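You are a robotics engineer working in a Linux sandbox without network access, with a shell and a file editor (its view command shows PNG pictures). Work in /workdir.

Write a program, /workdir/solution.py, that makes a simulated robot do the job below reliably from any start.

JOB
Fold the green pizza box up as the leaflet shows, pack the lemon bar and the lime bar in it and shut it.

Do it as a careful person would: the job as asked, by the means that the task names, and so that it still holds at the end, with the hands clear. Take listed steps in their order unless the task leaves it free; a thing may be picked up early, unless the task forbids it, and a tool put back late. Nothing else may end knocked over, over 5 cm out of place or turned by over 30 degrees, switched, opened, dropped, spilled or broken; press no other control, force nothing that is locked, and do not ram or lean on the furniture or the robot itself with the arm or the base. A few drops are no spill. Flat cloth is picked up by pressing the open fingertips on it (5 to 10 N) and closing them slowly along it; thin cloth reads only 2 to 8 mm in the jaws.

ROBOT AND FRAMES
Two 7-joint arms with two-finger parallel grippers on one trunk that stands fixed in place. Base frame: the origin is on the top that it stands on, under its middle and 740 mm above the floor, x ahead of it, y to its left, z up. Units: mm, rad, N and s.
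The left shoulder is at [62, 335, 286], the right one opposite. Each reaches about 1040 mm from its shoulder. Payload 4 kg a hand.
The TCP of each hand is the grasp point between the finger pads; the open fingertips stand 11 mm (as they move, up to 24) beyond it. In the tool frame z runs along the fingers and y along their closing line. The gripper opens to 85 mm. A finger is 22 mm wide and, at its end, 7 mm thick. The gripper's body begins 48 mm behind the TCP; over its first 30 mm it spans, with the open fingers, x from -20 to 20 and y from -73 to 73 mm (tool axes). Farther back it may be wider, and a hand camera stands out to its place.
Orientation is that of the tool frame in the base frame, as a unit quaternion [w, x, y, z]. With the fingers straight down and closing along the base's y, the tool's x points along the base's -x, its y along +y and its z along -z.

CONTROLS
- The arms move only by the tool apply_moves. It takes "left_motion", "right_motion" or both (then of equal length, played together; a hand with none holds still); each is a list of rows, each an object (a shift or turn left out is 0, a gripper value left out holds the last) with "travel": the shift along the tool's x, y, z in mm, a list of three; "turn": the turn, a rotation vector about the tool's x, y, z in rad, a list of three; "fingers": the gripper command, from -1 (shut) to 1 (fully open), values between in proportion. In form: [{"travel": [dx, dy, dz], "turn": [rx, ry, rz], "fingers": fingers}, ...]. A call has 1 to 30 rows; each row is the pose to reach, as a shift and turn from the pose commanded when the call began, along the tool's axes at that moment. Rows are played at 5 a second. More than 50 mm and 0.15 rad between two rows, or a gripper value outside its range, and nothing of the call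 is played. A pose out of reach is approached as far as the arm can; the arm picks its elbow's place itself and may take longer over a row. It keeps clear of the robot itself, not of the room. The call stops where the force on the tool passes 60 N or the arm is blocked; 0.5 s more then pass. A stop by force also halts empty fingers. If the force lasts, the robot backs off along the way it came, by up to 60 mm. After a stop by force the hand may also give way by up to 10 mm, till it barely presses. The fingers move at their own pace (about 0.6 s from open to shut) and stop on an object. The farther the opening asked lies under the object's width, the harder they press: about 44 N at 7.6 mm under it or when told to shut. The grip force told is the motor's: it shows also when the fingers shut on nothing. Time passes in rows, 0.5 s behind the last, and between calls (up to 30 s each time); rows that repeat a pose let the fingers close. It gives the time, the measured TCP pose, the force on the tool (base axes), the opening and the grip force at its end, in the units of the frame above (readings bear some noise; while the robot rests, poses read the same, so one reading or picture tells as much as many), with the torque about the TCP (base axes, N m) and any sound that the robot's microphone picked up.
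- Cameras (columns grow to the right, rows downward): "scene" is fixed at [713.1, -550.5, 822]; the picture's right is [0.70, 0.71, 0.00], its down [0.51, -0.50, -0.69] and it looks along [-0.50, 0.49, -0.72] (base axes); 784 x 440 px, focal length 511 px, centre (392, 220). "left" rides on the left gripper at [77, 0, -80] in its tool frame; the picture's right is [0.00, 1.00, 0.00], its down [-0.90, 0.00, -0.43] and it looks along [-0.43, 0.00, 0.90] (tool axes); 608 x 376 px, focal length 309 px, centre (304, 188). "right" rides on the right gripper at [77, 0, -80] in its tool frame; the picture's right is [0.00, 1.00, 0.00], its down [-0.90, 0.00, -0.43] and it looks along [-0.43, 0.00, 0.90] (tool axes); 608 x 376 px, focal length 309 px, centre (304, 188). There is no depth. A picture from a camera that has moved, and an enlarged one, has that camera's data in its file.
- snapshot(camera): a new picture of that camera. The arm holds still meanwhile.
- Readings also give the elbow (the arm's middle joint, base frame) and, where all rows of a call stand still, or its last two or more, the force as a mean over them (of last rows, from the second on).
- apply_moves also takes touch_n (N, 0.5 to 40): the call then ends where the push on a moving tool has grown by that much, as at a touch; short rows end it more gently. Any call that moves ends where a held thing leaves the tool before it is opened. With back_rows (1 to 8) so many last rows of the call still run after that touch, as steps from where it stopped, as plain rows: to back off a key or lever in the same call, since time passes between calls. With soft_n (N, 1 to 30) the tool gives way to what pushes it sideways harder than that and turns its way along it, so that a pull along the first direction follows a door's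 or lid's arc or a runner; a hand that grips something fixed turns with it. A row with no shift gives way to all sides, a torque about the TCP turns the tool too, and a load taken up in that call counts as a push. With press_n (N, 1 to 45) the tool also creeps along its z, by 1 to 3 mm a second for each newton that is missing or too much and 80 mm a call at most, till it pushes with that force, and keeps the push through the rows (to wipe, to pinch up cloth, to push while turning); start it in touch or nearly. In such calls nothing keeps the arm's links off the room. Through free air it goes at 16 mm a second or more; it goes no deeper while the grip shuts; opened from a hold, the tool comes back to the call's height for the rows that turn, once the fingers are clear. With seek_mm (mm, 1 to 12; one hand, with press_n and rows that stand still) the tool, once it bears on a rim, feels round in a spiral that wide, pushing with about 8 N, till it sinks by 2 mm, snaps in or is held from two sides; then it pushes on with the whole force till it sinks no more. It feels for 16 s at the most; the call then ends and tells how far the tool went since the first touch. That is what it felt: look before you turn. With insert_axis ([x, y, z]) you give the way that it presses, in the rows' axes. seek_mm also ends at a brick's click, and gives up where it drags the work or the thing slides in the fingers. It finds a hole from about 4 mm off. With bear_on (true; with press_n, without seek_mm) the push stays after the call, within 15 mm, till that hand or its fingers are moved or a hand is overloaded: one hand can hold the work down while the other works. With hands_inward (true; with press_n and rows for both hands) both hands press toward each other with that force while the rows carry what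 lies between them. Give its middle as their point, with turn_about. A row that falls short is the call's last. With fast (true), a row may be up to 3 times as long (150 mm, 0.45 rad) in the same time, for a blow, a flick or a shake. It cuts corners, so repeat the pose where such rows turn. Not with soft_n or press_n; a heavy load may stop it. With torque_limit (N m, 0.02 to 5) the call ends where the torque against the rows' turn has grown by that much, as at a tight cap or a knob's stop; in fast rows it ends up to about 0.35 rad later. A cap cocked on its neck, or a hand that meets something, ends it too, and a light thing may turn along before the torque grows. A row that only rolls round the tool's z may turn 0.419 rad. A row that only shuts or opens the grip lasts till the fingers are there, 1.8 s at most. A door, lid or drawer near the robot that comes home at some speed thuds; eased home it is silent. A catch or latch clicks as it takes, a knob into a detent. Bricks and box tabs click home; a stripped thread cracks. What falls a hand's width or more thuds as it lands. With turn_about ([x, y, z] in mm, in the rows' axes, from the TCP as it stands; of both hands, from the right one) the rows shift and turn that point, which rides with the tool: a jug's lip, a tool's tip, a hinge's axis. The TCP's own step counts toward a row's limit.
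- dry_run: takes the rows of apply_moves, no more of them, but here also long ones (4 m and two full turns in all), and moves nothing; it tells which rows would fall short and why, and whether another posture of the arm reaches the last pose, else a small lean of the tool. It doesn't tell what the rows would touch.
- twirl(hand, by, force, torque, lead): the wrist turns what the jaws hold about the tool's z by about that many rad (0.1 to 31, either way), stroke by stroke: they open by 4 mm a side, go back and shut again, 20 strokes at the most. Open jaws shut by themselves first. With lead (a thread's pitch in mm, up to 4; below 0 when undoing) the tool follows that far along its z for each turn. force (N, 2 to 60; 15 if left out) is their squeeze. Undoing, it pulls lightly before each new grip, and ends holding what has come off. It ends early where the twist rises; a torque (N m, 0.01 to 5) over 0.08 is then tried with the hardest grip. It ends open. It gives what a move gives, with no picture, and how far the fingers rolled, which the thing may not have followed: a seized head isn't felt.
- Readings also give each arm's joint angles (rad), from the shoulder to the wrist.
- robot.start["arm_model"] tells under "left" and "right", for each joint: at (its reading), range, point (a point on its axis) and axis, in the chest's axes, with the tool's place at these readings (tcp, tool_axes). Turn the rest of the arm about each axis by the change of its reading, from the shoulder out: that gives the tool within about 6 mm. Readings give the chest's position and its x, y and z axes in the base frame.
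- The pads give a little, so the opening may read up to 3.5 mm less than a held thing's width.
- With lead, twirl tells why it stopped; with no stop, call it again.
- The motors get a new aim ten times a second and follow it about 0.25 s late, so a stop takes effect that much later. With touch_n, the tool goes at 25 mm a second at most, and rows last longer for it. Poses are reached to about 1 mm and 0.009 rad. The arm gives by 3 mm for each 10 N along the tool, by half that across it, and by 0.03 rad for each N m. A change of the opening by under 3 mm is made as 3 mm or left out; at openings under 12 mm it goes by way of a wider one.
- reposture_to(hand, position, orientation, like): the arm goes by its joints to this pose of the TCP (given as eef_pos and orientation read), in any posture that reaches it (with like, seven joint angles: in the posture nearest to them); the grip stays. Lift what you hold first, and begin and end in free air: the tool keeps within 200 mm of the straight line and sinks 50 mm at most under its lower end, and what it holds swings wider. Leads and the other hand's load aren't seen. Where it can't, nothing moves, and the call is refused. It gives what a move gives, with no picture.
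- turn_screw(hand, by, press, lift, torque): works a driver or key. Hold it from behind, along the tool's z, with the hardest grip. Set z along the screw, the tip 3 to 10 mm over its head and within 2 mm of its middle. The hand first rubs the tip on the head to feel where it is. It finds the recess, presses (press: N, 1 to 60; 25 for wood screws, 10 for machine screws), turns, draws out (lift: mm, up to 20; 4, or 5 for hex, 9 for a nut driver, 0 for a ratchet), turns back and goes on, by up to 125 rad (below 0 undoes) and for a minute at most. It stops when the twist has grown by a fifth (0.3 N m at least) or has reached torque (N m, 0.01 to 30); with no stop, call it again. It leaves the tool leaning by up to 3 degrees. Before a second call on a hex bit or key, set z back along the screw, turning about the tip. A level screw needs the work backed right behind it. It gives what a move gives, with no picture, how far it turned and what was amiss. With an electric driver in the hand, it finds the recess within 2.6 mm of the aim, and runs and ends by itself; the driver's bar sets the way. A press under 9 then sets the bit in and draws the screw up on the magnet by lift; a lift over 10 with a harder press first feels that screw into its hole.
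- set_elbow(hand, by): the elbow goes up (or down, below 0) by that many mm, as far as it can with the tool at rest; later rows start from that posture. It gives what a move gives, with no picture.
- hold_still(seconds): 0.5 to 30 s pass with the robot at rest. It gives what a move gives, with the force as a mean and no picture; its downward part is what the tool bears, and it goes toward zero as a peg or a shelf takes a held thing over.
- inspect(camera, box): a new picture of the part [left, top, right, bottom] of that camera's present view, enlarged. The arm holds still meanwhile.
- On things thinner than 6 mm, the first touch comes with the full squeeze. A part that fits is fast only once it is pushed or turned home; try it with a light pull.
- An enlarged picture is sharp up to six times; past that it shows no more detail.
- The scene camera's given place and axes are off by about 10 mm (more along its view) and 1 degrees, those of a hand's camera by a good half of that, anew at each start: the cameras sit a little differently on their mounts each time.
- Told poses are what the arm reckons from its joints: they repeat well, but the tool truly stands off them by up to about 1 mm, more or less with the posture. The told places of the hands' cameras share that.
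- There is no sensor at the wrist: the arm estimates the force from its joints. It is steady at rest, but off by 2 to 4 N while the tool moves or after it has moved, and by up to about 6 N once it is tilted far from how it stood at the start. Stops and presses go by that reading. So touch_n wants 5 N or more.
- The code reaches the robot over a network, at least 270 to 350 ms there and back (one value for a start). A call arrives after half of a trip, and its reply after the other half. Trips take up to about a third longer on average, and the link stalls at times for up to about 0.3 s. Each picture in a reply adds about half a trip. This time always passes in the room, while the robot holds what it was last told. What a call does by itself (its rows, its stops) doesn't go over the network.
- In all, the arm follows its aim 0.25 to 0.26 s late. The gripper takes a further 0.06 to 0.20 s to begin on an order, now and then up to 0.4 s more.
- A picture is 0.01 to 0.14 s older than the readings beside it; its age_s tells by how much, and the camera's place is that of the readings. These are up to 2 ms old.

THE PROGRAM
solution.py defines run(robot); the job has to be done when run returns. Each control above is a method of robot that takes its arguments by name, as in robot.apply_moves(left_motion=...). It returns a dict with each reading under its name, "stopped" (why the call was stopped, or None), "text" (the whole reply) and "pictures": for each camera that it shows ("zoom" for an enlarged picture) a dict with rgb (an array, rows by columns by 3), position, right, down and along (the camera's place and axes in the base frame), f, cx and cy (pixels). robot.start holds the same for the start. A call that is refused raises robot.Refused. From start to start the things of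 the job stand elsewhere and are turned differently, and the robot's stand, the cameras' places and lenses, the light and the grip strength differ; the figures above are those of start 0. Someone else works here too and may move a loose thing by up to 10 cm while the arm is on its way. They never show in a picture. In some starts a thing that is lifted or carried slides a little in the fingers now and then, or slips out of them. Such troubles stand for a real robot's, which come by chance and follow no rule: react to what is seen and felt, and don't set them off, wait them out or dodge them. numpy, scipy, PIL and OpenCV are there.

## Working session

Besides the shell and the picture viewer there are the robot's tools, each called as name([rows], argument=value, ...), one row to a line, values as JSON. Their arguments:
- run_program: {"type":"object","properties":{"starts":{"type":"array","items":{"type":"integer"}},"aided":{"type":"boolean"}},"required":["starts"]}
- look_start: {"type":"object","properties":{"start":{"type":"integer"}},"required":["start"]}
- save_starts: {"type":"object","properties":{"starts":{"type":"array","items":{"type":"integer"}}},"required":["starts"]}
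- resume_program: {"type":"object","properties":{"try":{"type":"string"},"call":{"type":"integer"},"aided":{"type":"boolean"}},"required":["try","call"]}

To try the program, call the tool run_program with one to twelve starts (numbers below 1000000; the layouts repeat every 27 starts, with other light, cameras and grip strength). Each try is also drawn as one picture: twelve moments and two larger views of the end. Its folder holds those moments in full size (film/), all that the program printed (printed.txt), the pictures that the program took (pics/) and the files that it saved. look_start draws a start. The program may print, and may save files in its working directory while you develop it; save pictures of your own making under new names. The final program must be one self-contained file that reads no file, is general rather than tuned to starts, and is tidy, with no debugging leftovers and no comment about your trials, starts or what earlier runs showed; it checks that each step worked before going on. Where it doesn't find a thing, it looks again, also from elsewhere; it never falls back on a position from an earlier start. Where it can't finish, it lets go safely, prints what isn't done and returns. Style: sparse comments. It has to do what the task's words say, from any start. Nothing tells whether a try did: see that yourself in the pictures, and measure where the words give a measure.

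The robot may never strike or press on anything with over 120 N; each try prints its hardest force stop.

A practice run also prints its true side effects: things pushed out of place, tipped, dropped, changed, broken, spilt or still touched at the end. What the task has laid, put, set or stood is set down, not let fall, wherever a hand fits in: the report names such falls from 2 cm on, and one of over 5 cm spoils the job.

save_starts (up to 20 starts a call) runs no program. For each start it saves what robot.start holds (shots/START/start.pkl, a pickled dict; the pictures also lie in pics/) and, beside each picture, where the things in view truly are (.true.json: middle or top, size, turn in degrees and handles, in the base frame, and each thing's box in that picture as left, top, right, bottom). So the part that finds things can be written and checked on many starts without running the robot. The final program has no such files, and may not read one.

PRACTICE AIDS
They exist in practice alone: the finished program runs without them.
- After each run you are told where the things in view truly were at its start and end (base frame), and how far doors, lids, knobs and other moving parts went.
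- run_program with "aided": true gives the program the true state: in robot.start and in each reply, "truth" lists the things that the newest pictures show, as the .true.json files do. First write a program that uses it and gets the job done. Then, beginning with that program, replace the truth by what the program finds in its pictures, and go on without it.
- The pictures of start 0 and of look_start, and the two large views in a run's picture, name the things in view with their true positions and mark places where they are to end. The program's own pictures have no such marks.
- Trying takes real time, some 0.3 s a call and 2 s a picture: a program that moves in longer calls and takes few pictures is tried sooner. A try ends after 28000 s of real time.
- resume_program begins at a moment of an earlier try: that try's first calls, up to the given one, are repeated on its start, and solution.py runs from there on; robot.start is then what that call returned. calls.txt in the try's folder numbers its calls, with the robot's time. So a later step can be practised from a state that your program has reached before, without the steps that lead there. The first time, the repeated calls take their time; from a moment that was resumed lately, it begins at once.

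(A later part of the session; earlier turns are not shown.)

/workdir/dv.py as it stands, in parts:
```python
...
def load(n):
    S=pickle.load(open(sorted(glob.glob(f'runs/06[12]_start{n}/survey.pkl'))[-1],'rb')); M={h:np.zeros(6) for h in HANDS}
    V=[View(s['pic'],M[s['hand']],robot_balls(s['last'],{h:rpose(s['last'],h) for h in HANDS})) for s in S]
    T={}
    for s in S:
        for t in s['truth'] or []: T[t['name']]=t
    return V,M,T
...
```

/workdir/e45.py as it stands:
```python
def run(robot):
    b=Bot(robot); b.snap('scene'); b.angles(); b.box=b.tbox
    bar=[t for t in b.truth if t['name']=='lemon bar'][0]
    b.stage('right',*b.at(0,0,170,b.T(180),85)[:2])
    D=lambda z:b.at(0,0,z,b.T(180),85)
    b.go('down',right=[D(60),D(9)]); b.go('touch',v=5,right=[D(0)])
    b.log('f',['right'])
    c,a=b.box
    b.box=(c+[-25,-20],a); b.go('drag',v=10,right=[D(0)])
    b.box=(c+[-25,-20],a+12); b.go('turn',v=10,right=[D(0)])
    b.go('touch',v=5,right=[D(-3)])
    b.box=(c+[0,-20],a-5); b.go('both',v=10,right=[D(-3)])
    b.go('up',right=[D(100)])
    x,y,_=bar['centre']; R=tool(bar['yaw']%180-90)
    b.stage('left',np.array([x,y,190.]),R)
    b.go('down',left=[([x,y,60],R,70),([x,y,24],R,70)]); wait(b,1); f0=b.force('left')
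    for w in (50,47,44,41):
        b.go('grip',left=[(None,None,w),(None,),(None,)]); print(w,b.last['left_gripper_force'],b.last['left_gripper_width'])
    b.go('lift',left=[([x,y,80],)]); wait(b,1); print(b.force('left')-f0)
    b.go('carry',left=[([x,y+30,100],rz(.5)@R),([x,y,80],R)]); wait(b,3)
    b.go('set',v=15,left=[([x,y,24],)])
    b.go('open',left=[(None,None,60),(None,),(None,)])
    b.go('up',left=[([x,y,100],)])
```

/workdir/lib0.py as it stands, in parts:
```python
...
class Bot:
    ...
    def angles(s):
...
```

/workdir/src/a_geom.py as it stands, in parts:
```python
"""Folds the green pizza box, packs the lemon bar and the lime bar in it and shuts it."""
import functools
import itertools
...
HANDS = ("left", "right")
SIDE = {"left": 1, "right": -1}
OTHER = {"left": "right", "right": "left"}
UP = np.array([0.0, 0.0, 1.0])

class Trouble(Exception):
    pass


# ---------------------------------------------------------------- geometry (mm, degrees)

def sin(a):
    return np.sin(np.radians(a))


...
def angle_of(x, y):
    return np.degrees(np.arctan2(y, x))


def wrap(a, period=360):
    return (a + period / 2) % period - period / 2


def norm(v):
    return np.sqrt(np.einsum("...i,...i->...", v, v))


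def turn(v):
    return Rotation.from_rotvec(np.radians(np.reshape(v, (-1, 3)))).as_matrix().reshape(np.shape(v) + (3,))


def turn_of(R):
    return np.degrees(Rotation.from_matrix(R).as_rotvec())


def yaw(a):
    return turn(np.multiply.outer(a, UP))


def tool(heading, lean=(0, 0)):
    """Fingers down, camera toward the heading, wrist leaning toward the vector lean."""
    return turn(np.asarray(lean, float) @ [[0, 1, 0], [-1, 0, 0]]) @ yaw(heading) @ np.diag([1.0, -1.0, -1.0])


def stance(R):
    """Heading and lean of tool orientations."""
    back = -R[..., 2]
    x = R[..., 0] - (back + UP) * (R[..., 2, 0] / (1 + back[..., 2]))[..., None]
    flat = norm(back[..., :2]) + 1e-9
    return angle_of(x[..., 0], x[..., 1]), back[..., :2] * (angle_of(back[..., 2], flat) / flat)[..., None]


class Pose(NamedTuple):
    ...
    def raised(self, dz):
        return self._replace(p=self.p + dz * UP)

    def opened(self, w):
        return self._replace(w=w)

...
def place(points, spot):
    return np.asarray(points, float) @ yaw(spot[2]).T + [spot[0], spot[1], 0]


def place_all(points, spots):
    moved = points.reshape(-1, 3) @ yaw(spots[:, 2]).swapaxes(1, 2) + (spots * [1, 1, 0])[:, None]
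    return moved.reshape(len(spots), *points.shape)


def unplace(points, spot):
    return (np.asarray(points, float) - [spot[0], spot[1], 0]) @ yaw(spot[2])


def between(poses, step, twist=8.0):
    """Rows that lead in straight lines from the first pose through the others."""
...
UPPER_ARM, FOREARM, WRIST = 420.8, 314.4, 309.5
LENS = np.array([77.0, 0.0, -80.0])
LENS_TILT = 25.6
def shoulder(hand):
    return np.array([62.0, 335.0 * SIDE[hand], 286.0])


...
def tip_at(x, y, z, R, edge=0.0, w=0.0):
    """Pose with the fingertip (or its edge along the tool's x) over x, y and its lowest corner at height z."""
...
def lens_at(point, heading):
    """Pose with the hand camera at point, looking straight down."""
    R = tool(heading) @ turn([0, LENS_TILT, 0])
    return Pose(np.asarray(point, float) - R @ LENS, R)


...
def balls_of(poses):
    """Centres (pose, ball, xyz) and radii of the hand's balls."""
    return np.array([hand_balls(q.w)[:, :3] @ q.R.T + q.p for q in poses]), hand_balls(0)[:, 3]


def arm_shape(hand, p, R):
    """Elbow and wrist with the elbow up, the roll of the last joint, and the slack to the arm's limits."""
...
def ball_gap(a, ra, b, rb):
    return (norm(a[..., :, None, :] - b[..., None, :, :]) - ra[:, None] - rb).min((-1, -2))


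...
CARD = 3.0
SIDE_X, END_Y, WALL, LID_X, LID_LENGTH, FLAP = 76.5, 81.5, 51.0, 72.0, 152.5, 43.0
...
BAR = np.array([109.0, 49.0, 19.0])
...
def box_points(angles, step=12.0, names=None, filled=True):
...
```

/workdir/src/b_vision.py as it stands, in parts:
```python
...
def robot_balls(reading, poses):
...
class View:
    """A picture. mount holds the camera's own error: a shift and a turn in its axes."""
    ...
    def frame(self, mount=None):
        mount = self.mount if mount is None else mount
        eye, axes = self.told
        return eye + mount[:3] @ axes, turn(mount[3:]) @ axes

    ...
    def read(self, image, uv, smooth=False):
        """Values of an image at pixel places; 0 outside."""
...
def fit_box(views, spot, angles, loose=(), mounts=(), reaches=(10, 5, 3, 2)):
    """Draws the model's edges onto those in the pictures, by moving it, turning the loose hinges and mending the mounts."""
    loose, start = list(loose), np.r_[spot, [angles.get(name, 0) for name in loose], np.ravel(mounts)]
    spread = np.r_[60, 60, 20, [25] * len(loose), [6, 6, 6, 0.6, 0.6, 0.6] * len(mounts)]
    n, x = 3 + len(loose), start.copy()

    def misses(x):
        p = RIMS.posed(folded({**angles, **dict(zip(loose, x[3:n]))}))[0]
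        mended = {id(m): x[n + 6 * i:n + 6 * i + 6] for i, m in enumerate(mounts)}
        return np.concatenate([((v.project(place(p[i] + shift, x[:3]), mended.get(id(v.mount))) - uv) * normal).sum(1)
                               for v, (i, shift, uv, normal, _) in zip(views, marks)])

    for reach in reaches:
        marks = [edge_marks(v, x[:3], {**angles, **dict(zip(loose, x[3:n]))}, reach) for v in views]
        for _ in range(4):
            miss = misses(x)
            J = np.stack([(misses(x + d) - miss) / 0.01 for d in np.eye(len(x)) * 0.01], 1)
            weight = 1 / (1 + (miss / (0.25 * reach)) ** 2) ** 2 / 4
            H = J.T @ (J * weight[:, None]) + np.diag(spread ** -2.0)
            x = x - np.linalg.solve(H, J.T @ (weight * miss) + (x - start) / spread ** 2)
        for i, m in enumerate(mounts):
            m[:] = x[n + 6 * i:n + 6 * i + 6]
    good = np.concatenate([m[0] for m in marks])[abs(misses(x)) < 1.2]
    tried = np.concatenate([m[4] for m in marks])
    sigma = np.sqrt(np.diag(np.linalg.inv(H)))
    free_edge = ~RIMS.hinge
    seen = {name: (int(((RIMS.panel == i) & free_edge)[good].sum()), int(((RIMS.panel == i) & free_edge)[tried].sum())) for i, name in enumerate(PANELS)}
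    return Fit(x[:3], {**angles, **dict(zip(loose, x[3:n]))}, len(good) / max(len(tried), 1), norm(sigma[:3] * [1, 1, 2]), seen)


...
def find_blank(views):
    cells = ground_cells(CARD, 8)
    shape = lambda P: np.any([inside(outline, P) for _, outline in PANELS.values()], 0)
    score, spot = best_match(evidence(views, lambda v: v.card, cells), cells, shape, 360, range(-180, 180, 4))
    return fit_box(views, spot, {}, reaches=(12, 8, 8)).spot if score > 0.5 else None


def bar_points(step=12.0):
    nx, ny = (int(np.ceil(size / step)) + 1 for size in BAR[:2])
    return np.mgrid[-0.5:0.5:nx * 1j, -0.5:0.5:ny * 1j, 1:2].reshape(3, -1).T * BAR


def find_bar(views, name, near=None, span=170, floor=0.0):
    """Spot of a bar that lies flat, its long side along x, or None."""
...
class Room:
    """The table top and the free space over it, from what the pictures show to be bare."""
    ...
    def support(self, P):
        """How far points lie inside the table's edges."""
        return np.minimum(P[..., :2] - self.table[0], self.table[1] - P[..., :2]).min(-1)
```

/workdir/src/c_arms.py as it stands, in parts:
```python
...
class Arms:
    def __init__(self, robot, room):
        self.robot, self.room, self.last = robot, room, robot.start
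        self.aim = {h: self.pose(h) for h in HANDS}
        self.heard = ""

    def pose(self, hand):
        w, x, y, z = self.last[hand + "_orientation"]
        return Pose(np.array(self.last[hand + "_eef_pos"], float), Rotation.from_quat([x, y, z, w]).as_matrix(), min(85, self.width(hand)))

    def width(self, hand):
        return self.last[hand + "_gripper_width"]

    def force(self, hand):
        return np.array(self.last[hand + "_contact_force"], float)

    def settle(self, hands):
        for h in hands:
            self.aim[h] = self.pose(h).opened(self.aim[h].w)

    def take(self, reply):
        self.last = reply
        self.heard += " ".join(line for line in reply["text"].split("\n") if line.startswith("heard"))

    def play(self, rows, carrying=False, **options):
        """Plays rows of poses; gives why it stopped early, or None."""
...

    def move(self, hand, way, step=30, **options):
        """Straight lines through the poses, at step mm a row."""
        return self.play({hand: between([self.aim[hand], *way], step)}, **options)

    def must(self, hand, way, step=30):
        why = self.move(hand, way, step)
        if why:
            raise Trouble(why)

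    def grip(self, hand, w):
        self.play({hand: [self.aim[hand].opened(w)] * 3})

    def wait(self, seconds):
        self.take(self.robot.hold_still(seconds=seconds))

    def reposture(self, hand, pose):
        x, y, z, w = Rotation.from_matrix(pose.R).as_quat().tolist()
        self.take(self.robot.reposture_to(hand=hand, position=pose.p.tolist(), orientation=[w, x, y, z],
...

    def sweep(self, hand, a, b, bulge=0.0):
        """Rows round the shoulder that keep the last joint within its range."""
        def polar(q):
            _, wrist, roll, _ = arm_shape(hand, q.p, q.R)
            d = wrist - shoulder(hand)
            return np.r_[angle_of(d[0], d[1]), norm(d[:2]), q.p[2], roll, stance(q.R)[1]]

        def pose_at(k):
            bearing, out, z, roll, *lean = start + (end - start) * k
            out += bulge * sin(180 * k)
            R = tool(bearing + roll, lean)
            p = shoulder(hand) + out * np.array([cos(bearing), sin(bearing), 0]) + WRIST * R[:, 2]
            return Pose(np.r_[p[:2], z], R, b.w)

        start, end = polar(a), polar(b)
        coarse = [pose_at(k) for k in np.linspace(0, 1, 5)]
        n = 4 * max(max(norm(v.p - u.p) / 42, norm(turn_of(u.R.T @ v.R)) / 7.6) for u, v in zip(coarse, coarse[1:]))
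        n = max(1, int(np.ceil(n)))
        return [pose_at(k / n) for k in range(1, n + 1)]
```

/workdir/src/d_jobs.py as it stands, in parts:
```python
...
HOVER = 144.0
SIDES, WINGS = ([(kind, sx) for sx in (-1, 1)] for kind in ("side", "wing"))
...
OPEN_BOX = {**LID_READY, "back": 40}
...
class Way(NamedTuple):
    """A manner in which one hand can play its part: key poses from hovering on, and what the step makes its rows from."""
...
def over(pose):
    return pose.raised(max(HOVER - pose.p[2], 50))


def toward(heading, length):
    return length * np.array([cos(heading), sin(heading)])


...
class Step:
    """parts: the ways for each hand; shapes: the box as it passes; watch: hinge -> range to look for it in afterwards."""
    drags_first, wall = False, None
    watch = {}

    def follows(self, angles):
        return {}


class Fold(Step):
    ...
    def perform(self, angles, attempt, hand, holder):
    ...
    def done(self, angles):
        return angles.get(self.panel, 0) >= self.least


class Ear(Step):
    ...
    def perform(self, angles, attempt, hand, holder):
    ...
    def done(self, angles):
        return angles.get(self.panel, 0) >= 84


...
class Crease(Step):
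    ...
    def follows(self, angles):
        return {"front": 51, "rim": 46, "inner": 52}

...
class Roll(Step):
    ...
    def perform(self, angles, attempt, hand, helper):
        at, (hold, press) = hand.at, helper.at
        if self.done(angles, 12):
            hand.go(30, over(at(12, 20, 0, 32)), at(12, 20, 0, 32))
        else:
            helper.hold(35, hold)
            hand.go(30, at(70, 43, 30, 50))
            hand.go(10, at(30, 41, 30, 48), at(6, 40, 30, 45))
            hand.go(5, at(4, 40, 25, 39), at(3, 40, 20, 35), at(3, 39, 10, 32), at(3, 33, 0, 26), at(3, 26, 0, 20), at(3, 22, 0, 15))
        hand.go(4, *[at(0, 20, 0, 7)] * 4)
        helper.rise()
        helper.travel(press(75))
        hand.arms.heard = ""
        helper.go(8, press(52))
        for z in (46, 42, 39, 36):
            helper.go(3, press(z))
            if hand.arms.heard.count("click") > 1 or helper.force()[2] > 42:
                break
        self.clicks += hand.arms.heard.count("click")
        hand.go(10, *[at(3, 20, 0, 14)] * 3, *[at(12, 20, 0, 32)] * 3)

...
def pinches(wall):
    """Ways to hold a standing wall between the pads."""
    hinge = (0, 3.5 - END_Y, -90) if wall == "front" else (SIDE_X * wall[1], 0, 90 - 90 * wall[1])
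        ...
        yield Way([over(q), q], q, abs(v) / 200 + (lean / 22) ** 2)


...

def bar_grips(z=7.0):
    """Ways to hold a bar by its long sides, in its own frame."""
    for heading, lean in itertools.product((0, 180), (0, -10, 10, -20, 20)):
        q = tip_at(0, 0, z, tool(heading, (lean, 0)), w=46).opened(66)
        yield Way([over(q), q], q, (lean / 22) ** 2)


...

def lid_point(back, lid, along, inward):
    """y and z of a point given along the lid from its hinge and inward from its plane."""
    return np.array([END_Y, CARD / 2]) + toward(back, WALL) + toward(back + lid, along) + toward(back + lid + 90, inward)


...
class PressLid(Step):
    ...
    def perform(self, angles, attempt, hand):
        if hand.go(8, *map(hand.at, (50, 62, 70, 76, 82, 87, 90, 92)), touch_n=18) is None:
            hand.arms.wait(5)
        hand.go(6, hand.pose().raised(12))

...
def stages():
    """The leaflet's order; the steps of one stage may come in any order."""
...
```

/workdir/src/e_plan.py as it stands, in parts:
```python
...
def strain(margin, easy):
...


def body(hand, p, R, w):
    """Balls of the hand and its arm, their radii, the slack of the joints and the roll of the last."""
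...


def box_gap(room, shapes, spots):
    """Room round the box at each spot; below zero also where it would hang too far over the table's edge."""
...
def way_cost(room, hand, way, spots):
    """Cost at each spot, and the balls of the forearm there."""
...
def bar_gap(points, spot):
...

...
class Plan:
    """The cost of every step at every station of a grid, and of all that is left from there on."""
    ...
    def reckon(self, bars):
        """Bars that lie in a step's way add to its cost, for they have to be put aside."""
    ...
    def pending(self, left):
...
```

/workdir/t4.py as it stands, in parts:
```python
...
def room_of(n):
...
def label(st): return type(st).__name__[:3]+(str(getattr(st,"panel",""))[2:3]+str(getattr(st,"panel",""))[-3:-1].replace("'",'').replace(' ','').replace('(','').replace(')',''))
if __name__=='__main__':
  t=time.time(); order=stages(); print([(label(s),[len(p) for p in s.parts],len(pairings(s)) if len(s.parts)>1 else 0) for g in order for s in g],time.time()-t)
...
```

```bash
cd /workdir; python3 - <<'E'
s=open('src/c_arms.py').read()
i=s.index('    def sweep(')
s=s[:i].rstrip()+'''

    def mend_elbow(self, hand):
        if norm(arm_shape(hand, *self.aim[hand][:2])[0] - self.last[hand + "_elbow"]) > 130:
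            self.take(self.robot.set_elbow(hand=hand, by=300))
            self.settle([hand])
'''
s=s.replace('''    def __init__(self, robot, room):
        self.robot, self.room, self.last = robot, room, robot.start
''','''    def __init__(self, robot):
        self.robot, self.last = robot, robot.start
''')
s=s.replace('''    def must(self, hand, way, step=30):
        why = self.move(hand, way, step)
        if why:
            raise Trouble(why)
''','''    def must(self, ways, step=30, carrying=False):
        why = self.play({h: between([self.aim[h], *way], step) for h, way in ways.items()}, carrying)
        if why:
            raise Trouble(why)
''')
s=s.replace('''    def move(self, hand, way, step=30, **options):
        """Straight lines through the poses, at step mm a row."""
        return self.play({hand: between([self.aim[hand], *way], step)}, **options)

''','')
s=s.replace('''    def must(self, ways, step=30, carrying=False):
''','''    def must(self, ways, step=30, carrying=False):
        """Straight lines through each hand's poses, at step mm a row."""
''')
s=s.replace('''        self.play({hand: [self.aim[hand].opened(w)] * 3})
''','''        self.play({hand: [self.aim[hand].opened(w)] * 3})

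    def bear_on(self, hand, force):
        down = (-UP @ self.aim[hand].R).tolist()
        self.play({hand: [self.aim[hand]] * 5}, press_n=force, bear_on=True, insert_axis=down)
        self.settle([hand])
''')
open('src/c_arms.py','w').write(s)
E
cat > src/f_pilot.py <<'E'


# ---------------------------------------------------------------- finding ways through the room

def sweep(hand, a, b, bulge=0.0):
    """Rows round the shoulder that keep the last joint within its range."""
    def polar(q):
        _, wrist, roll, _ = arm_shape(hand, q.p, q.R)
        d = wrist - shoulder(hand)
        return np.r_[angle_of(d[0], d[1]), norm(d[:2]), q.p[2], roll, stance(q.R)[1]]

    def poses_at(k):
        course = start + np.outer(k, end - start)
        bearing, out, z, roll = course[:, :4].T
        R = tool(bearing + roll, course[:, 4:])
        p = shoulder(hand)[:2] + toward(bearing, out + bulge * sin(180 * k)).T + WRIST * R[:, :2, 2]
        return np.c_[p, z], R

    start, end = polar(a), polar(b)
    p, R = poses_at(np.linspace(0, 1, 9))
    n = int(8 * max(norm(np.diff(p, axis=0)).max() / 42, norm(turn_of(R[1:] @ R[:-1].swapaxes(1, 2))).max() / 7.6)) + 1
    return [Pose(p, R, b.w) for p, R in zip(*poses_at(np.arange(1, n + 1) / n))]


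def bodies(hand, poses):
    return body(hand, np.array([q.p for q in poses]), np.array([q.R for q in poses]), max(q.w for q in poses))


def perches(room, hand):
    """Poses well above the table from which a hand can look on or keep out of the way."""
    bearing, out, z, roll = np.mgrid[-108:109:12, 130:500:60, 240:331:90, -135:136:45].reshape(4, -1)
    p, R = np.c_[shoulder(hand)[:2] + toward(bearing, out).T, z], tool(bearing + roll)
    balls, radii, slack, _ = body(hand, p, R, 0)
    usable = (slack > 25) & ((room.gap(balls) - radii).min(1) > 30)
    return p[usable], R[usable], balls[usable], radii


class Pilot:
    """Moves the hands between the things; load holds the points of a carried bar in the tool frame."""

    def __init__(self, arms, room):
        self.arms, self.room, self.things, self.load = arms, room, None, {}
        self.perches = {h: perches(room, h) for h in HANDS}

    def gaps(self, hand, poses, others):
        """Room round the arm at each pose; none where the joints can't take it."""
        balls, radii, slack, _ = bodies(hand, poses)
        if hand in self.load:
            balls = np.concatenate([balls, [self.load[hand] @ q.R.T + q.p for q in poses]], 1)
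            radii = np.r_[radii, np.zeros(len(self.load[hand]))]
        gap = (np.minimum(self.room.gap(balls), self.things.query(balls, distance_upper_bound=110)[0]) - radii).min(1)
        other, other_radii, _, _ = bodies(OTHER[hand], others)
        return np.where(slack > -4, np.minimum(gap, ball_gap(balls, radii, other, other_radii)), -99)

    def route(self, hand, a, b, other):
        """Rows from a to b that keep clear of everything and of the other hand at its pose, or None."""
        least = min(6, self.gaps(hand, [a, b], [other]).min() - 4)
        routes = []
        for lift, bulge in itertools.product((None, 0, 30, 60, 110, 180, 260), (0, 70, -50)):
            up, down = (q if lift is None else q.raised(max(a.p[2], b.p[2]) + lift - q.p[2]) for q in (a, b))
            rows = between([a, up], 42) * int(up.p[2] > a.p[2]) + sweep(hand, up, down, bulge) + between([down, b], 42) * int(down.p[2] > b.p[2])
            gaps = self.gaps(hand, rows, [other])
            if gaps.min() > max(least, -20):
                easy = 16 if hand in self.load else 35
                routes.append(((np.clip(1 - gaps / easy, 0, 1) ** 2).sum() + 0.08 * len(rows), rows))
                if lift is None and gaps.min() > easy:
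                    break
        return min(routes, key=lambda route: route[0])[1] if routes else None

    def perch(self, hand, sight=None, busy=()):
        """A pose near the present one that sees the points of sight and is clear of the other hand's busy poses."""
        p, R, balls, radii = self.perches[hand]
        now = self.arms.aim[hand]
        roll = arm_shape(hand, p, R)[2] - arm_shape(hand, now.p, now.R)[2]
        cost = (norm(p - now.p) + 3 * abs(roll)) / 2500
        if sight is None:
            cost += abs(SIDE[hand] * p[:, 1] - 520) / 300 + abs(p[:, 0] - 220) / 300 - p[:, 2] / 300
        else:
            seen = ((sight - p[:, None]) @ R - LENS) @ turn([0, -LENS_TILT, 0])
            up, across = seen[..., 0] / seen[..., 2], seen[..., 1] / seen[..., 2]
            cost += p[:, 2] / 900 - 2 * ((abs(across) < 0.92) & (up < 0.57) & (up > -0.15)).mean(1)
        other, other_radii = bodies(OTHER[hand], busy)[:2] if busy else (np.full((1, 1, 3), 1e4), np.zeros(1))
        for k in np.argsort(cost):
            if ball_gap(balls[k], radii, other, other_radii).min() > 55:
                return Pose(p[k], R[k], now.w if hand in self.load else 0)
        raise Trouble("one hand finds no place clear of the other")

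    def legs(self, stops):
        at, legs = dict(self.arms.aim), []
        for hand, goal in stops:
            rows = self.route(hand, at[hand], goal, at[OTHER[hand]])
            if rows is None:
                return None
            legs.append((hand, [at[hand], *rows]))
            at[hand] = goal
        return legs

    def bring(self, goals, free=HANDS):
        """Takes the hands to their goals; free hands may first be sent out of the way."""
        for aside, order in itertools.product(((), ("left",), ("right",), HANDS), itertools.permutations(goals)):
            legs = set(aside) <= set(free) and self.legs([(h, self.perch(h)) for h in aside] + [(h, goals[h]) for h in order])
            if legs:
                break
        else:
            raise Trouble("there is no clear way for the hands")
        while legs:
            batch = dict([legs.pop(0)])
            if legs and legs[0][0] not in batch and self.apart(dict([*batch.items(), legs[0]])):
                batch.update([legs.pop(0)])
            self.arms.must({h: rows[1:] for h, rows in batch.items()}, 45, carrying=bool(self.load))
        for hand in goals:
            self.arms.settle([hand])
            self.arms.mend_elbow(hand)

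    @staticmethod
    def apart(rows):
        n = max(map(len, rows.values()))
        left, right = (bodies(h, rows[h] + rows[h][-1:] * (n - len(rows[h]))) for h in HANDS)
        gaps = ball_gap(*left[:2], *right[:2])
        return gaps.min() > min(30, gaps[0] - 3, gaps[-1] - 3)

    def rise(self, hands):
        tops = {h: self.arms.aim[h].raised(max(HOVER - self.arms.aim[h].p[2], 30)) for h in hands}
        self.arms.must({h: [q] for h, q in tops.items()}, 35)
        self.arms.settle(hands)


class Hand:
    """One hand in its part of a step; it takes and gives poses in the box's frame."""

    def __init__(self, pilot, name, way, spot):
        self.pilot, self.arms, self.name, self.at, self.spot = pilot, pilot.arms, name, way.at, spot

    def placed(self, poses):
        return [q.placed(self.spot) for q in poses]

    def go(self, step, *poses):
        self.arms.must({self.name: self.placed(poses)}, step)

    def together(self, other, step, poses, other_poses):
        self.arms.must({self.name: self.placed(poses), other.name: self.placed(other_poses)}, step)

    def touch(self, force, step, *poses):
        """Whether the hand met that force on its way."""
        return self.arms.play({self.name: between([self.arms.aim[self.name], *self.placed(poses)], step)}, touch_n=force) is not None

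    def pose(self):
        p, R, w = self.arms.pose(self.name)
        return Pose(unplace(p, self.spot), yaw(-self.spot[2]) @ R, self.arms.aim[self.name].w)

    def force(self):
        return self.arms.force(self.name) @ yaw(self.spot[2])

    def travel(self, pose):
        self.pilot.rise([self.name])
        self.pilot.bring({self.name: over(pose).placed(self.spot)}, free=())
        self.go(30, pose)

    def ease_onto(self, pose, depth):
        rows = between([self.arms.aim[self.name], *self.placed([pose.raised(7)])], 28)
        self.arms.must({self.name: rows + between(self.placed([pose.raised(7), pose.raised(-depth)]), 6)}, 30)

    def hold(self, force, pose=None):
        self.ease_onto(pose or self.at, 6)
        self.arms.bear_on(self.name, force)

    def feel_table(self, at):
        """The height to ask for so that the fingertip just clears the table, felt on the card."""
        self.ease_onto(at(CARD), 4.5)
        return self.pose().p[2] - at(CARD - 0.4).p[2] + 0.2

    def push(self, at, force):
        """How deep to aim for that force."""
        idle, outward, depth = self.force(), at(0).p - at(1).p, 6.0
        for _ in range(3):
            self.go(6, at(depth))
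            lack = force - (self.force() - idle) @ outward
            depth += np.clip(lack / 1.5, 0, 6)
            if lack < 3:
                break
        return depth

    def pinch(self):
        self.go(25, self.at)
        self.arms.grip(self.name, 1)
E
cat > src/g_job.py <<'E'


# ---------------------------------------------------------------- the job

BARS = ("lemon", "lime")
SURVEYS = ([((140, 180, 500), 180), ((400, 150, 520), -90), ((330, 200, 460), 0), ((250, 430, 480), 90)],
           [((200, 600, 500), 90), ((480, 380, 500), 0), ((480, 150, 480), 0), ((230, 150, 560), -90)])


def low_points(shapes, ways, spots):
    """Where the box and the hands come down to a bar's height."""
    points = [box_points(shape, 20) for shape in shapes]
    for way in ways:
        centres, radii = balls_of(between(way.poses, 20))
        low = centres[..., 2] - radii < BAR[2] + 8
        points += [centres[low] + np.outer((low * radii)[low], [*toward(a, 1), 0]) for a in range(0, 360, 90)]
    points = np.vstack(points)
    return place_all(points[points[:, 2] < 45] * [1, 1, 0], np.array(spots)).reshape(-1, 3)


def moved(a, b):
    return norm(a[:2] - b[:2]) + 2 * abs(wrap(a[2] - b[2], 180))


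class Job:
    def __init__(self, robot):
        self.arms, self.mounts = Arms(robot), {h: np.zeros(6) for h in HANDS}
        self.order = stages()
        self.left, self.tries = frozenset(itertools.chain(*self.order)), collections.Counter()
        self.pilot, self.spot, self.angles, self.bars, self.packed = None, None, {}, {}, {}

    def work(self):
        self.survey()
        for _ in range(70):
            if not self.left:
                return
            try:
                self.advance()
            except (Trouble, self.arms.robot.Refused) as trouble:
                self.recover(trouble)

    def recover(self, trouble):
        self.tries["mishaps"] += 1
        if self.tries["mishaps"] > 8 or isinstance(trouble, DeadEnd):
            raise trouble
        self.let_go()
        self.look()

    def advance(self):
        for _, step, station, roles in self.plan.choices(self.left, self.spot, self.bars.values(), bool(self.walls())):
            if station is None:
                return self.pack(step) if isinstance(step, Pack) else self.do(step, roles)
            drag = self.find_drag(station)
            if drag:
                return self.drag(*drag)
        raise DeadEnd("the hands can't get at the box for " + self.plan.pending(self.left)[0].name)

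    # ---- looking

    def shoot(self):
        balls = robot_balls(self.arms.last, {h: self.arms.pose(h) for h in HANDS})
        return [View(self.arms.robot.snapshot(camera=h)["pictures"][h], self.mounts[h], balls) for h in HANDS]

    def survey(self):
        arms, views = self.arms, []
        tops = {}
        for h, q in arms.aim.items():
            ups = [q.opened(0).raised(d) for d in range(0, max(1, int(410 - q.p[2])), 10)]
            tops[h] = [ups[0]] + [u for u in ups if arm_shape(h, u.p, u.R @ yaw(180))[3] > 20][-1:]
        with contextlib.suppress(Trouble):
            arms.must(tops, 45)
        for tour in SURVEYS * 2:
            for point, heading in tour:
                poses = {h: lens_at(np.multiply(point, [1, SIDE[h], 1]), heading * SIDE[h]) for h in HANDS}
                if views:
                    arms.must({h: sweep(h, arms.aim[h], poses[h]) for h in HANDS}, 45)
                else:
                    for h in sorted(HANDS, key=lambda h: SIDE[h] * arms.aim[h].p[1]):
                        arms.reposture(h, poses[h])
                views = views[-11:] + self.shoot()
            if self.make_out(views):
                self.plan = Plan(self.room, self.spot, self.order)
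                self.plan.reckon(self.bars.values())
                self.pilot = Pilot(arms, self.room)
                return self.note_things()
        raise DeadEnd("the flat box and both bars were not found")

    def make_out(self, views):
        spot = find_blank(views)
        if spot is None:
            return False
        fit = fit_box(views, spot, {}, mounts=list(self.mounts.values()), reaches=(12, 8, 5, 3, 2, 2))
        self.spot = np.r_[fit.spot[:2], wrap(fit.spot[2] - 90) + 90]
        self.bars = {name: find_bar(views, name) for name in BARS}
        if fit.share < 0.3 or any(bar is None for bar in self.bars.values()):
            return False
        self.room = Room(views, self.spot, list(self.bars.values()))
        return True

    def note_things(self, without=None):
        bars = [place(bar_points(8), spot) for name, spot in {**self.bars, **self.packed}.items() if name != without]
        self.pilot.things = cKDTree(np.vstack([place(box_points(self.angles, 8), self.spot), *bars]))

    def look(self, step=None):
        pass

    # ---- folding and shifting

    def approach(self, goals, busy=()):
        """Hovers at the goals; tells whether everything still lies as it did."""
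        before = [self.spot, *self.bars.values()]
        if len(goals) == 1:
            (hand, goal), = goals.items()
            goals = {**goals, OTHER[hand]: self.pilot.perch(OTHER[hand], place(box_points(self.angles, 60), self.spot), [goal, *busy])}
        self.pilot.bring(goals)
        self.look()
        hovering = all(norm(self.arms.aim[h].p - q.p) < 10 for h, q in goals.items())
        return hovering and len(before) == len(self.bars) + 1 and max(map(moved, before, [self.spot, *self.bars.values()])) < 9

    def do(self, step, roles):
        if self.tries[step] > 3:
            raise DeadEnd(step.name + " does not work")
        busy = [q.placed(self.spot) for way in roles.values() for q in way.poses]
        if self.make_room(low_points(step.shapes, roles.values(), [self.spot])):
            return
        if self.approach({h: way.poses[0].placed(self.spot) for h, way in roles.items()}, busy):
            self.tries[step] += 1
            try:
                step.perform(self.angles, self.tries[step] - 1, *(Hand(self.pilot, h, way, self.spot) for h, way in roles.items()))
            except Trouble:
                self.let_go()
            self.pilot.rise(roles)
            self.look(step)
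            if step.done(self.angles):
                self.left -= {step}

    def walls(self):
        if self.angles.get("lid", 0) > 20:
            return []
        front = ["front"] if self.angles.get("front", 0) > 80 else []
        return front + [side for side in SIDES if abs(self.angles.get(side, 0) - 90) < 9 and not self.packed]

    def find_drag(self, station):
        """Hand, way and the box's spots on a clear course to the station, or None."""
        options, box = [], cKDTree(box_points(self.angles, 8))
        for early in ((0, 0, 0), (1, 0, 0), (0, 1, 0), (0, 0, 1), (1, 1, 0)):
            corners = [self.spot, np.where(early, station, self.spot), station]
            spots = np.vstack([self.spot] + [np.linspace(a, b, int(moved(a, b) / 14) + 2)[1:] for a, b in zip(corners, corners[1:]) if moved(a, b)])
            gap = box_gap(self.room, [self.angles], spots)
            if gap.min() > min(0, gap[0] - 1):
                for wall, hand in itertools.product(self.walls(), HANDS):
                    for way in pinches(wall):
                        centres, radii = balls_of(way.poses)
                        rolls = arm_shape(hand, place_all(way.at.p, spots), yaw(spots[:, 2]) @ way.at.R)[2]
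                        if np.ptp(rolls) < 180 and (box.query(centres[:, 6:])[0] - radii[6:]).min() > 2:
                            cost = way_cost(self.room, hand, way, spots)[0].max() + len(spots) / 10 + float(strain(max(gap.min(), 0), 15))
                            options.append((cost, hand, way, spots))
        cost, *drag = min(options, key=lambda option: option[0], default=[np.inf])
        return drag if cost < np.inf else None

    def drag(self, hand, way, spots):
        grip = way.at.opened(1).raised(1)
        if self.make_room(low_points([self.angles], [way], spots)):
            return
        if self.approach({hand: way.poses[0].placed(self.spot)}, [grip.placed(spot) for spot in spots[::3]] + [grip.placed(spots[-1])]):
            Hand(self.pilot, hand, way, self.spot).pinch()
            spots = spots + np.linspace(self.spot - spots[0], 0, len(spots))
            self.arms.must({hand: [grip.placed(spot) for spot in spots]}, 20)
            self.spot = spots[-1]
            self.arms.grip(hand, way.at.w)
            self.pilot.rise([hand])
            self.look()

    # ---- the bars

    def make_room(self, points):
        """Puts a bar aside that lies among the points; tells whether there was one."""
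        for name, spot in self.bars.items():
            if bar_gap(points, spot).min() < 14:
                self.park(name, points)
                return True
        return False

    def outlook(self):
        """What the steps to come will sweep, and the spots of the tray's slots when they are filled."""
        left, spot, shape, swept, slots = self.left, self.spot, self.angles, [np.zeros((0, 3))], []
        while any(isinstance(step, Pack) for step in left):
            choices = self.plan.choices(left, spot, self.bars.values(), left != self.left or bool(self.walls()))
            if not choices:
                break
            _, step, station, roles = choices[0]
            if station is not None:
                swept.append(low_points([shape], [], np.linspace(spot, station, 6)))
                spot = station
            swept.append(low_points(step.shapes, roles.values(), [spot]))
            slots += [step.spot(spot)] if isinstance(step, Pack) else []
            left, shape = left - {step}, step.shapes[-1]
        return np.vstack(swept), slots

    def grip_costs(self, spots, lift=0.0, opening=66):
        """For each hand and each way to hold a bar: the cost with the bar at each of the spots."""
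        costs = {}
        for hand, (i, way) in itertools.product(HANDS, enumerate(BAR_GRIPS)):
            way = way._replace(poses=[q.raised(lift).opened(opening) for q in way.poses])
            centres, radii = balls_of(way.poses[1:])
            gap = self.pilot.things.query(place_all(centres[0], spots), distance_upper_bound=80)[0] - radii
            costs[hand, i] = way_cost(self.room, hand, way, spots)[0] + strain(gap[:, 4:].min(1), 10) + strain(gap[:, :4].min(1) + 6, 6)
        return costs

    def park(self, name, points):
        """Sets a bar down clear of the points, and if it can be, where it may stay till it is packed."""
        swept, slots = self.outlook()
        packable = self.packable(slots)
        self.note_things(without=name)
        spots = np.mgrid[-60:500:20, -600:780:20, 0:180:30].reshape(3, -1).T.astype(float)
        spots = spots[self.room.support(spots) > 45]
        outline = place_all(bar_points(25) * [1, 1, 0], spots)
        gap = np.minimum(cKDTree(points).query(outline, distance_upper_bound=60)[0], self.pilot.things.query(outline, distance_upper_bound=60)[0])
        gap = np.minimum.reduce([gap - 24, self.room.gap(outline) - 16, self.room.support(outline) - 16]).min(1)
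        spots, outline, gap = spots[gap > 0], outline[gap > 0], gap[gap > 0]
        hindering = cKDTree(swept).query(outline, distance_upper_bound=60)[0].min(1) if len(swept) else 60
        puts, picks = self.grip_costs(spots), self.grip_costs(self.bars[name][None], self.floor(name))
        later = np.min([puts[key] + packable[key] for key in puts], 0)
        base = np.minimum(later, 8) + np.interp(hindering, [20, 45], [4, 0]) + strain(gap, 20) + norm(spots[:, :2] - self.bars[name][:2]) / 250
        costs = {key: base + picks[key] + puts[key] for key in puts}
        key = min(costs, key=lambda key: costs[key].min(initial=np.inf))
        if costs[key].min(initial=np.inf) == np.inf:
            raise DeadEnd(f"the {name} bar is in the way")
        goal = spots[costs[key].argmin()]
        self.carry(name, *key, lambda: goal, 0)

    def packable(self, slots):
        """The cost of each way to hold a bar, in setting it into the tray."""
        ways = next(step for step in itertools.chain(*self.order) if isinstance(step, Pack)).parts[0]
        return {(h, i): way_cost(self.room, h, BAR_GRIPS[i], np.array(slots))[0].max() if slots else 0 for h in HANDS for i in range(len(ways))}

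    def floor(self, name):
        return CARD if (abs(unplace(np.r_[self.bars[name][:2], 0], self.spot)[:2]) < END_Y).all() else 0

    def pack(self, step):
        slot, options = step.spot(self.spot), []
        for name in self.bars:
            self.note_things(without=name)
            picks, puts = self.grip_costs(self.bars[name][None], self.floor(name)), self.grip_costs(slot + [[0, 0, 0], [0, 0, 180]], CARD, 54)
            options += [(picks[key][0] + puts[key][k] + norm(slot[:2] - self.bars[name][:2]) / 400, name, key, k) for key in picks for k in (0, 1)]
        cost, name, key, k = min(options, key=lambda option: option[0])
        self.tries[step] += 1
        if self.tries[step] > 6:
            raise DeadEnd(step.name + " does not work")
        if cost == np.inf:
            self.park(name, low_points(step.shapes, [], [self.spot]))
        elif self.carry(name, *key, lambda: step.spot(self.spot) + [0, 0, 180 * k], CARD) and step.holds(self.spot, self.bars[name]):
            self.packed[name] = self.bars.pop(name)
            self.left -= {step}

    def carry(self, name, hand, i, goal, floor):
        """Carries a bar low over the table and sets it down; goal gives the spot."""
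        arms, pilot, grip = self.arms, self.pilot, BAR_GRIPS[i].at
        self.note_things()
        busy = [q.placed(spot) for spot in (self.bars[name], goal()) for q in BAR_GRIPS[i].poses]
        if not self.approach({hand: over(grip).placed(self.bars[name])}, busy):
            return False
        pick = grip.raised(self.floor(name)).placed(self.bars[name])
        arms.must({hand: [pick.raised(35).opened(grip.w)]}, 30)
        arms.must({hand: [pick]}, 12)
        arms.grip(hand, BAR_HOLD)
        if not 40 < arms.width(hand) < 54 or arms.last[hand + "_gripper_force"] < 1.2:
            raise Trouble(f"the {name} bar was missed")
        self.note_things(without=name)
        pilot.load = {hand: (np.r_[bar_points(18), bar_points(18) * [1, 1, 0]] - grip.p) @ grip.R}
        self.held = name, hand, pick.opened(BAR_HOLD)
        arms.must({hand: [arms.aim[hand].raised(18)]}, 10, carrying=True)
        put = grip.opened(BAR_HOLD).raised(floor).placed(goal())
        pilot.bring({hand: put.raised(62 if floor else 18)}, free=[OTHER[hand]])
        self.set_down(hand, put)
        self.bars[name] = goal()
        pilot.rise([hand])
        self.look()
        self.plan.reckon(self.bars.values())
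        return True

    def set_down(self, hand, pose):
        self.arms.must({hand: [pose.raised(8)]}, 15, carrying=True)
        self.arms.must({hand: [pose]}, 4)
        self.pilot.load = {}
        self.arms.grip(hand, 54)

    def let_go(self):
        arms = self.arms
        if self.pilot and self.pilot.load:
            _, hand, pick = self.held
            with contextlib.suppress(Trouble):
                if arms.last[hand + "_gripper_force"] > 1.2:
                    self.pilot.bring({hand: pick.raised(18)}, free=[OTHER[hand]])
                    self.set_down(hand, pick)
            self.pilot.load = {}
        for h in HANDS:
            if 0 < arms.aim[h].w < 54:
                arms.grip(h, 32 if arms.aim[h].w < 32 else 54)
        low = [h for h in HANDS if arms.aim[h].p[2] < HOVER - 5]
        if low and self.pilot:
            self.pilot.rise(low)


def run(robot):
    job = Job(robot)
    try:
        job.work()
    except (Trouble, robot.Refused) as trouble:
        print("Stopped:", trouble)
    with contextlib.suppress(Trouble, robot.Refused):
        job.let_go()
    if job.left:
        print("Not done:", ", ".join(dict.fromkeys(step.name for stage in job.order for step in stage if step in job.left)))
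    else:
        print("The box is folded, holds both bars and is shut.")
E
python3 - <<'E'
import re
p='/workdir/src/a_geom.py'; s=open(p).read()
s=s.replace('import functools','import collections\nimport contextlib\nimport functools')
s=s.replace('''class Trouble(Exception):
    pass
''','''class Trouble(Exception):
    pass


class DeadEnd(Trouble):
    pass
''')
open(p,'w').write(s)
p='/workdir/src/d_jobs.py'; s=open(p).read()
s=s.replace('''    drags_first, wall = False, None
''','')
s=s.replace('''        helper.rise()
''','')
s=s.replace('''        if hand.go(8, *map(hand.at, (50, 62, 70, 76, 82, 87, 90, 92)), touch_n=18) is None:
            hand.arms.wait(5)
''','''        hand.touch(18, 8, *map(hand.at, (50, 62, 70, 76, 82, 87, 90, 92)))
        hand.arms.wait(5)
''')
i=s.index('def bar_grips'); j=s.index('def lid_point')
s=s[:i]+'''def bar_grips():
    """Ways to hold a bar by its long sides, in its own frame."""
    for heading, lean in itertools.product((0, 180), (0, -10, 10, -20, 20)):
        q = tip_at(0, 0, 7, tool(heading, (lean, 0)), w=46).opened(66)
        yield Way([over(q), q], q, (lean / 22) ** 2)


BAR_GRIPS, BAR_HOLD = list(bar_grips()), 41


class Pack(Step):
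    """Sets a bar down in the tray."""
    name, shapes = "packing the bars", [OPEN_BOX]

    def __init__(self, y):
        self.slot = np.array([0, y, 0.0])
        self.parts = [[way._replace(poses=[q.opened(54).raised(CARD).placed(self.slot) for q in way.poses]) for way in BAR_GRIPS]]

    def spot(self, box):
        return np.r_[place(self.slot, box)[:2], box[2]]

    def holds(self, box, bar):
        corners = unplace(place(bar_points(200), bar), box) - self.slot
        return (abs(corners[:, :2]) < [SIDE_X, BAR[1] / 2 + 16]).all()


'''+s[j:]
open(p,'w').write(s)
E
cat > stub.py <<'E'
# kinematic dry run of the executor on the surveyed rooms
exec(open('t4.py').read().split("if __name__")[0])
import traceback
class Stub:
    class Refused(Exception): pass
    def __init__(s):
        s.q={h:lens_at(np.multiply((250,430,480),[1,SIDE[h],1]),90*SIDE[h]) for h in HANDS}; s.t=0; s.calls=0; s.start=s.reply(); s.minslack=99
    def reply(s):
        r=dict(text='heard: click, click',stopped=None,time=s.t)
        for h,q in s.q.items():
            x,y,z,w=Rotation.from_matrix(q.R).as_quat()
            r.update({h+'_eef_pos':q.p+[0,0,4]*np.array(q.p[2]<23.5),h+'_orientation':[w,x,y,z],h+'_gripper_width':q.w+3*(q.w==41),h+'_gripper_force':3,h+'_contact_force':[0,0,0],h+'_elbow':arm_shape(h,q.p,q.R)[0]})
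        return r
    def apply_moves(s,**k):
        for h in HANDS:
            rows=k.get(h+'_motion')
            if rows:
                assert len(rows)<=30; p,R,_=s.q[h]; a=s.q[h]
                for r in rows:
                    b=Pose(p+R@r['travel'],R@turn(np.degrees(r['turn'])),round((r['fingers']+1)*42.5,3))
                    assert norm(b.p-a.p)<=50 and norm(turn_of(a.R.T@b.R))<8.55,(norm(b.p-a.p),norm(turn_of(a.R.T@b.R))); a=b
                    s.minslack=min(s.minslack,arm_shape(h,b.p,b.R)[3])
                s.q[h]=b; n=len(rows)
        s.t+=n/5+.9; s.calls+=1; return s.reply()
    def hold_still(s,seconds): s.t+=seconds+.4; return s.reply()
def survey(self):
    self.room,self.spot,B=room_of(N); self.bars=dict(zip(BARS,B))
    self.plan=Plan(self.room,self.spot,self.order); self.plan.reckon(self.bars.values()); self.pilot=Pilot(self.arms,self.room); self.note_things()
    self.arms.force=lambda h:np.zeros(3)
def look(self,step=None):
    self.arms.robot.t+=1
    if step:
        a=dict(self.angles); a.update(step.follows(a))
        if isinstance(step,Fold): a[step.panel]={'side':92,'wing':61}.get(step.panel[0],100); a.update(dict.fromkeys(step.ears,-35))
        if isinstance(step,Ear): a[step.panel]=90
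        if isinstance(step,LiftFront): a['front']=19
        if isinstance(step,RaiseBack): a['back']=40
        self.angles=a; out.append(f'{label(step)}')
    self.note_things()
Job.survey,Job.look=survey,look
def wrapm(name,f):
    g=getattr(Job,name)
    def h(self,*a): out.append(f(self,*a)); return g(self,*a)
    setattr(Job,name,h)
wrapm('drag',lambda s,h,w,sp:f'drag{h[0]}{np.round(sp[-1]).astype(int).tolist()}')
wrapm('carry',lambda s,n,h,i,g,f:f'carry:{n},{h[0]}{np.round(s.bars[n]).astype(int).tolist()}>{np.round(g()).astype(int).tolist()}')
wrapm('recover',lambda s,t:f'!!{t}')
for N in map(int,sys.argv[1:]):
    out=[]; t=time.time(); R=Stub()
    try: run(R)
    except Exception: traceback.print_exc()
    print(N,' '.join(out),f'| robot {R.t:.0f}s calls {R.calls} slack {R.minslack:.0f} cpu {time.time()-t:.0f}',flush=True)
E
python3 stub.py 38 2>&1 | tail -30
```

```text
Stopped: there is no clear way for the hands
Not done: turning an ear in, lifting the front wall, creasing the front wall, locking the front wall, folding up a wing, folding up a flap, raising the back wall, packing the bars, bringing the lid down, shutting the lid
38 Fols-1 dragl[255, -132, 180] Fols1 Eare-1 Eare-1 Eare1 !!there is no clear way for the hands !!there is no clear way for the hands !!there is no clear way for the hands !!there is no clear way for the hands !!there is no clear way for the hands !!there is no clear way for the hands !!there is no clear way for the hands !!there is no clear way for the hands !!there is no clear way for the hands | robot 194s calls 60 slack 24 cpu 53
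```

```bash
cd /workdir; cat > dbg.py <<'E'
import sys
src=open('stub.py').read().split("for N in map")[0]
exec(src)
N=int(sys.argv[1]); out=[]
J=Job(Stub()); J.survey()
g=Pilot.bring
def bring(self,goals,free=HANDS):
    try: g(self,goals,free)
    except Trouble:
        print('goals',{h:(q.p,stance(q.R)) for h,q in goals.items()}); print('aim',{h:(q.p,stance(q.R)) for h,q in self.arms.aim.items()})
        for h in goals:
            o=OTHER[h]; rest=self.perch(o); print(h,'rest other',rest.p,self.gaps(h,[self.arms.aim[h],goals[h]],[rest]),self.gaps(h,[goals[h]],[goals.get(o,rest)]))
            for a,b,oo in ((self.arms.aim[h],self.perch(h),self.arms.aim[o]),(self.perch(h),goals[h],rest),(self.perch(h),goals[h],goals.get(o,rest))):
                print('  ',self.route(h,a,b,oo) is not None,self.gaps(h,sweep(h,a,b),[oo]).round())
        raise SystemExit
Pilot.bring=bring
while J.left: J.advance()
E
python3 dbg.py 38
```

```text
goals {'left': (array([ 133.91, -215.55,  144.  ]), (np.float64(-45.00000000000002), array([-0., -0.]))), 'right': (array([ 302.04, -132.  ,  144.  ]), (np.float64(-1.4033418597069752e-14), array([12., -0.])))}
aim {'left': (array([255.,  -7., 140.]), (np.float64(180.0), array([-0., -0.]))), 'right': (array([ 357.5, -177. ,  144. ]), (np.float64(-90.00000000000003), array([ 0., -0.])))}
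left rest other [ 229.28 -520.79  330.  ] [48.45 14.51] [-31.29]
   True [46. 51. 51. 48. 47. 46. 46. 52. 52. 51. 51. 51. 50. 50. 50. 50. 50. 51. 51.]
   True [51. 50. 50. 50. 50. 50. 51. 51. 51. 52. 45. 46. 46. 48. 48. 50. 51. 45. 47. 49. 51. 46. 45. 48. 48. 43. 46. 49. 45. 44. 15.]
   False [ 51.  50.  50.  50.  50.  50.  51.  51.  51.  52.  45.  46.  46.  48.  48.  50.  51.  45.  47.  49.  51.  25.  -6. -40. -54. -57. -55. -30.   4.  -1. -31.]
right rest other [229.28 520.79 330.  ] [48.83 44.61] [-31.29]
   True [48. 46. 44. 52. 51. 51. 50. 50. 50. 50. 50. 51. 51.]
   True [51. 51. 50. 50. 50. 50. 50. 50. 50. 51. 51. 51. 51. 51. 52. 52. 46. 46. 46. 48. 48. 49. 51. 52. 45.]
   False [ 16.  17.  18.  19.  20.  20.  20.  19.  19.  18.  17.  15.  13.  11.   8.   6.   2.  -1.  -5.  -9. -13. -17. -22. -26. -31.]
```

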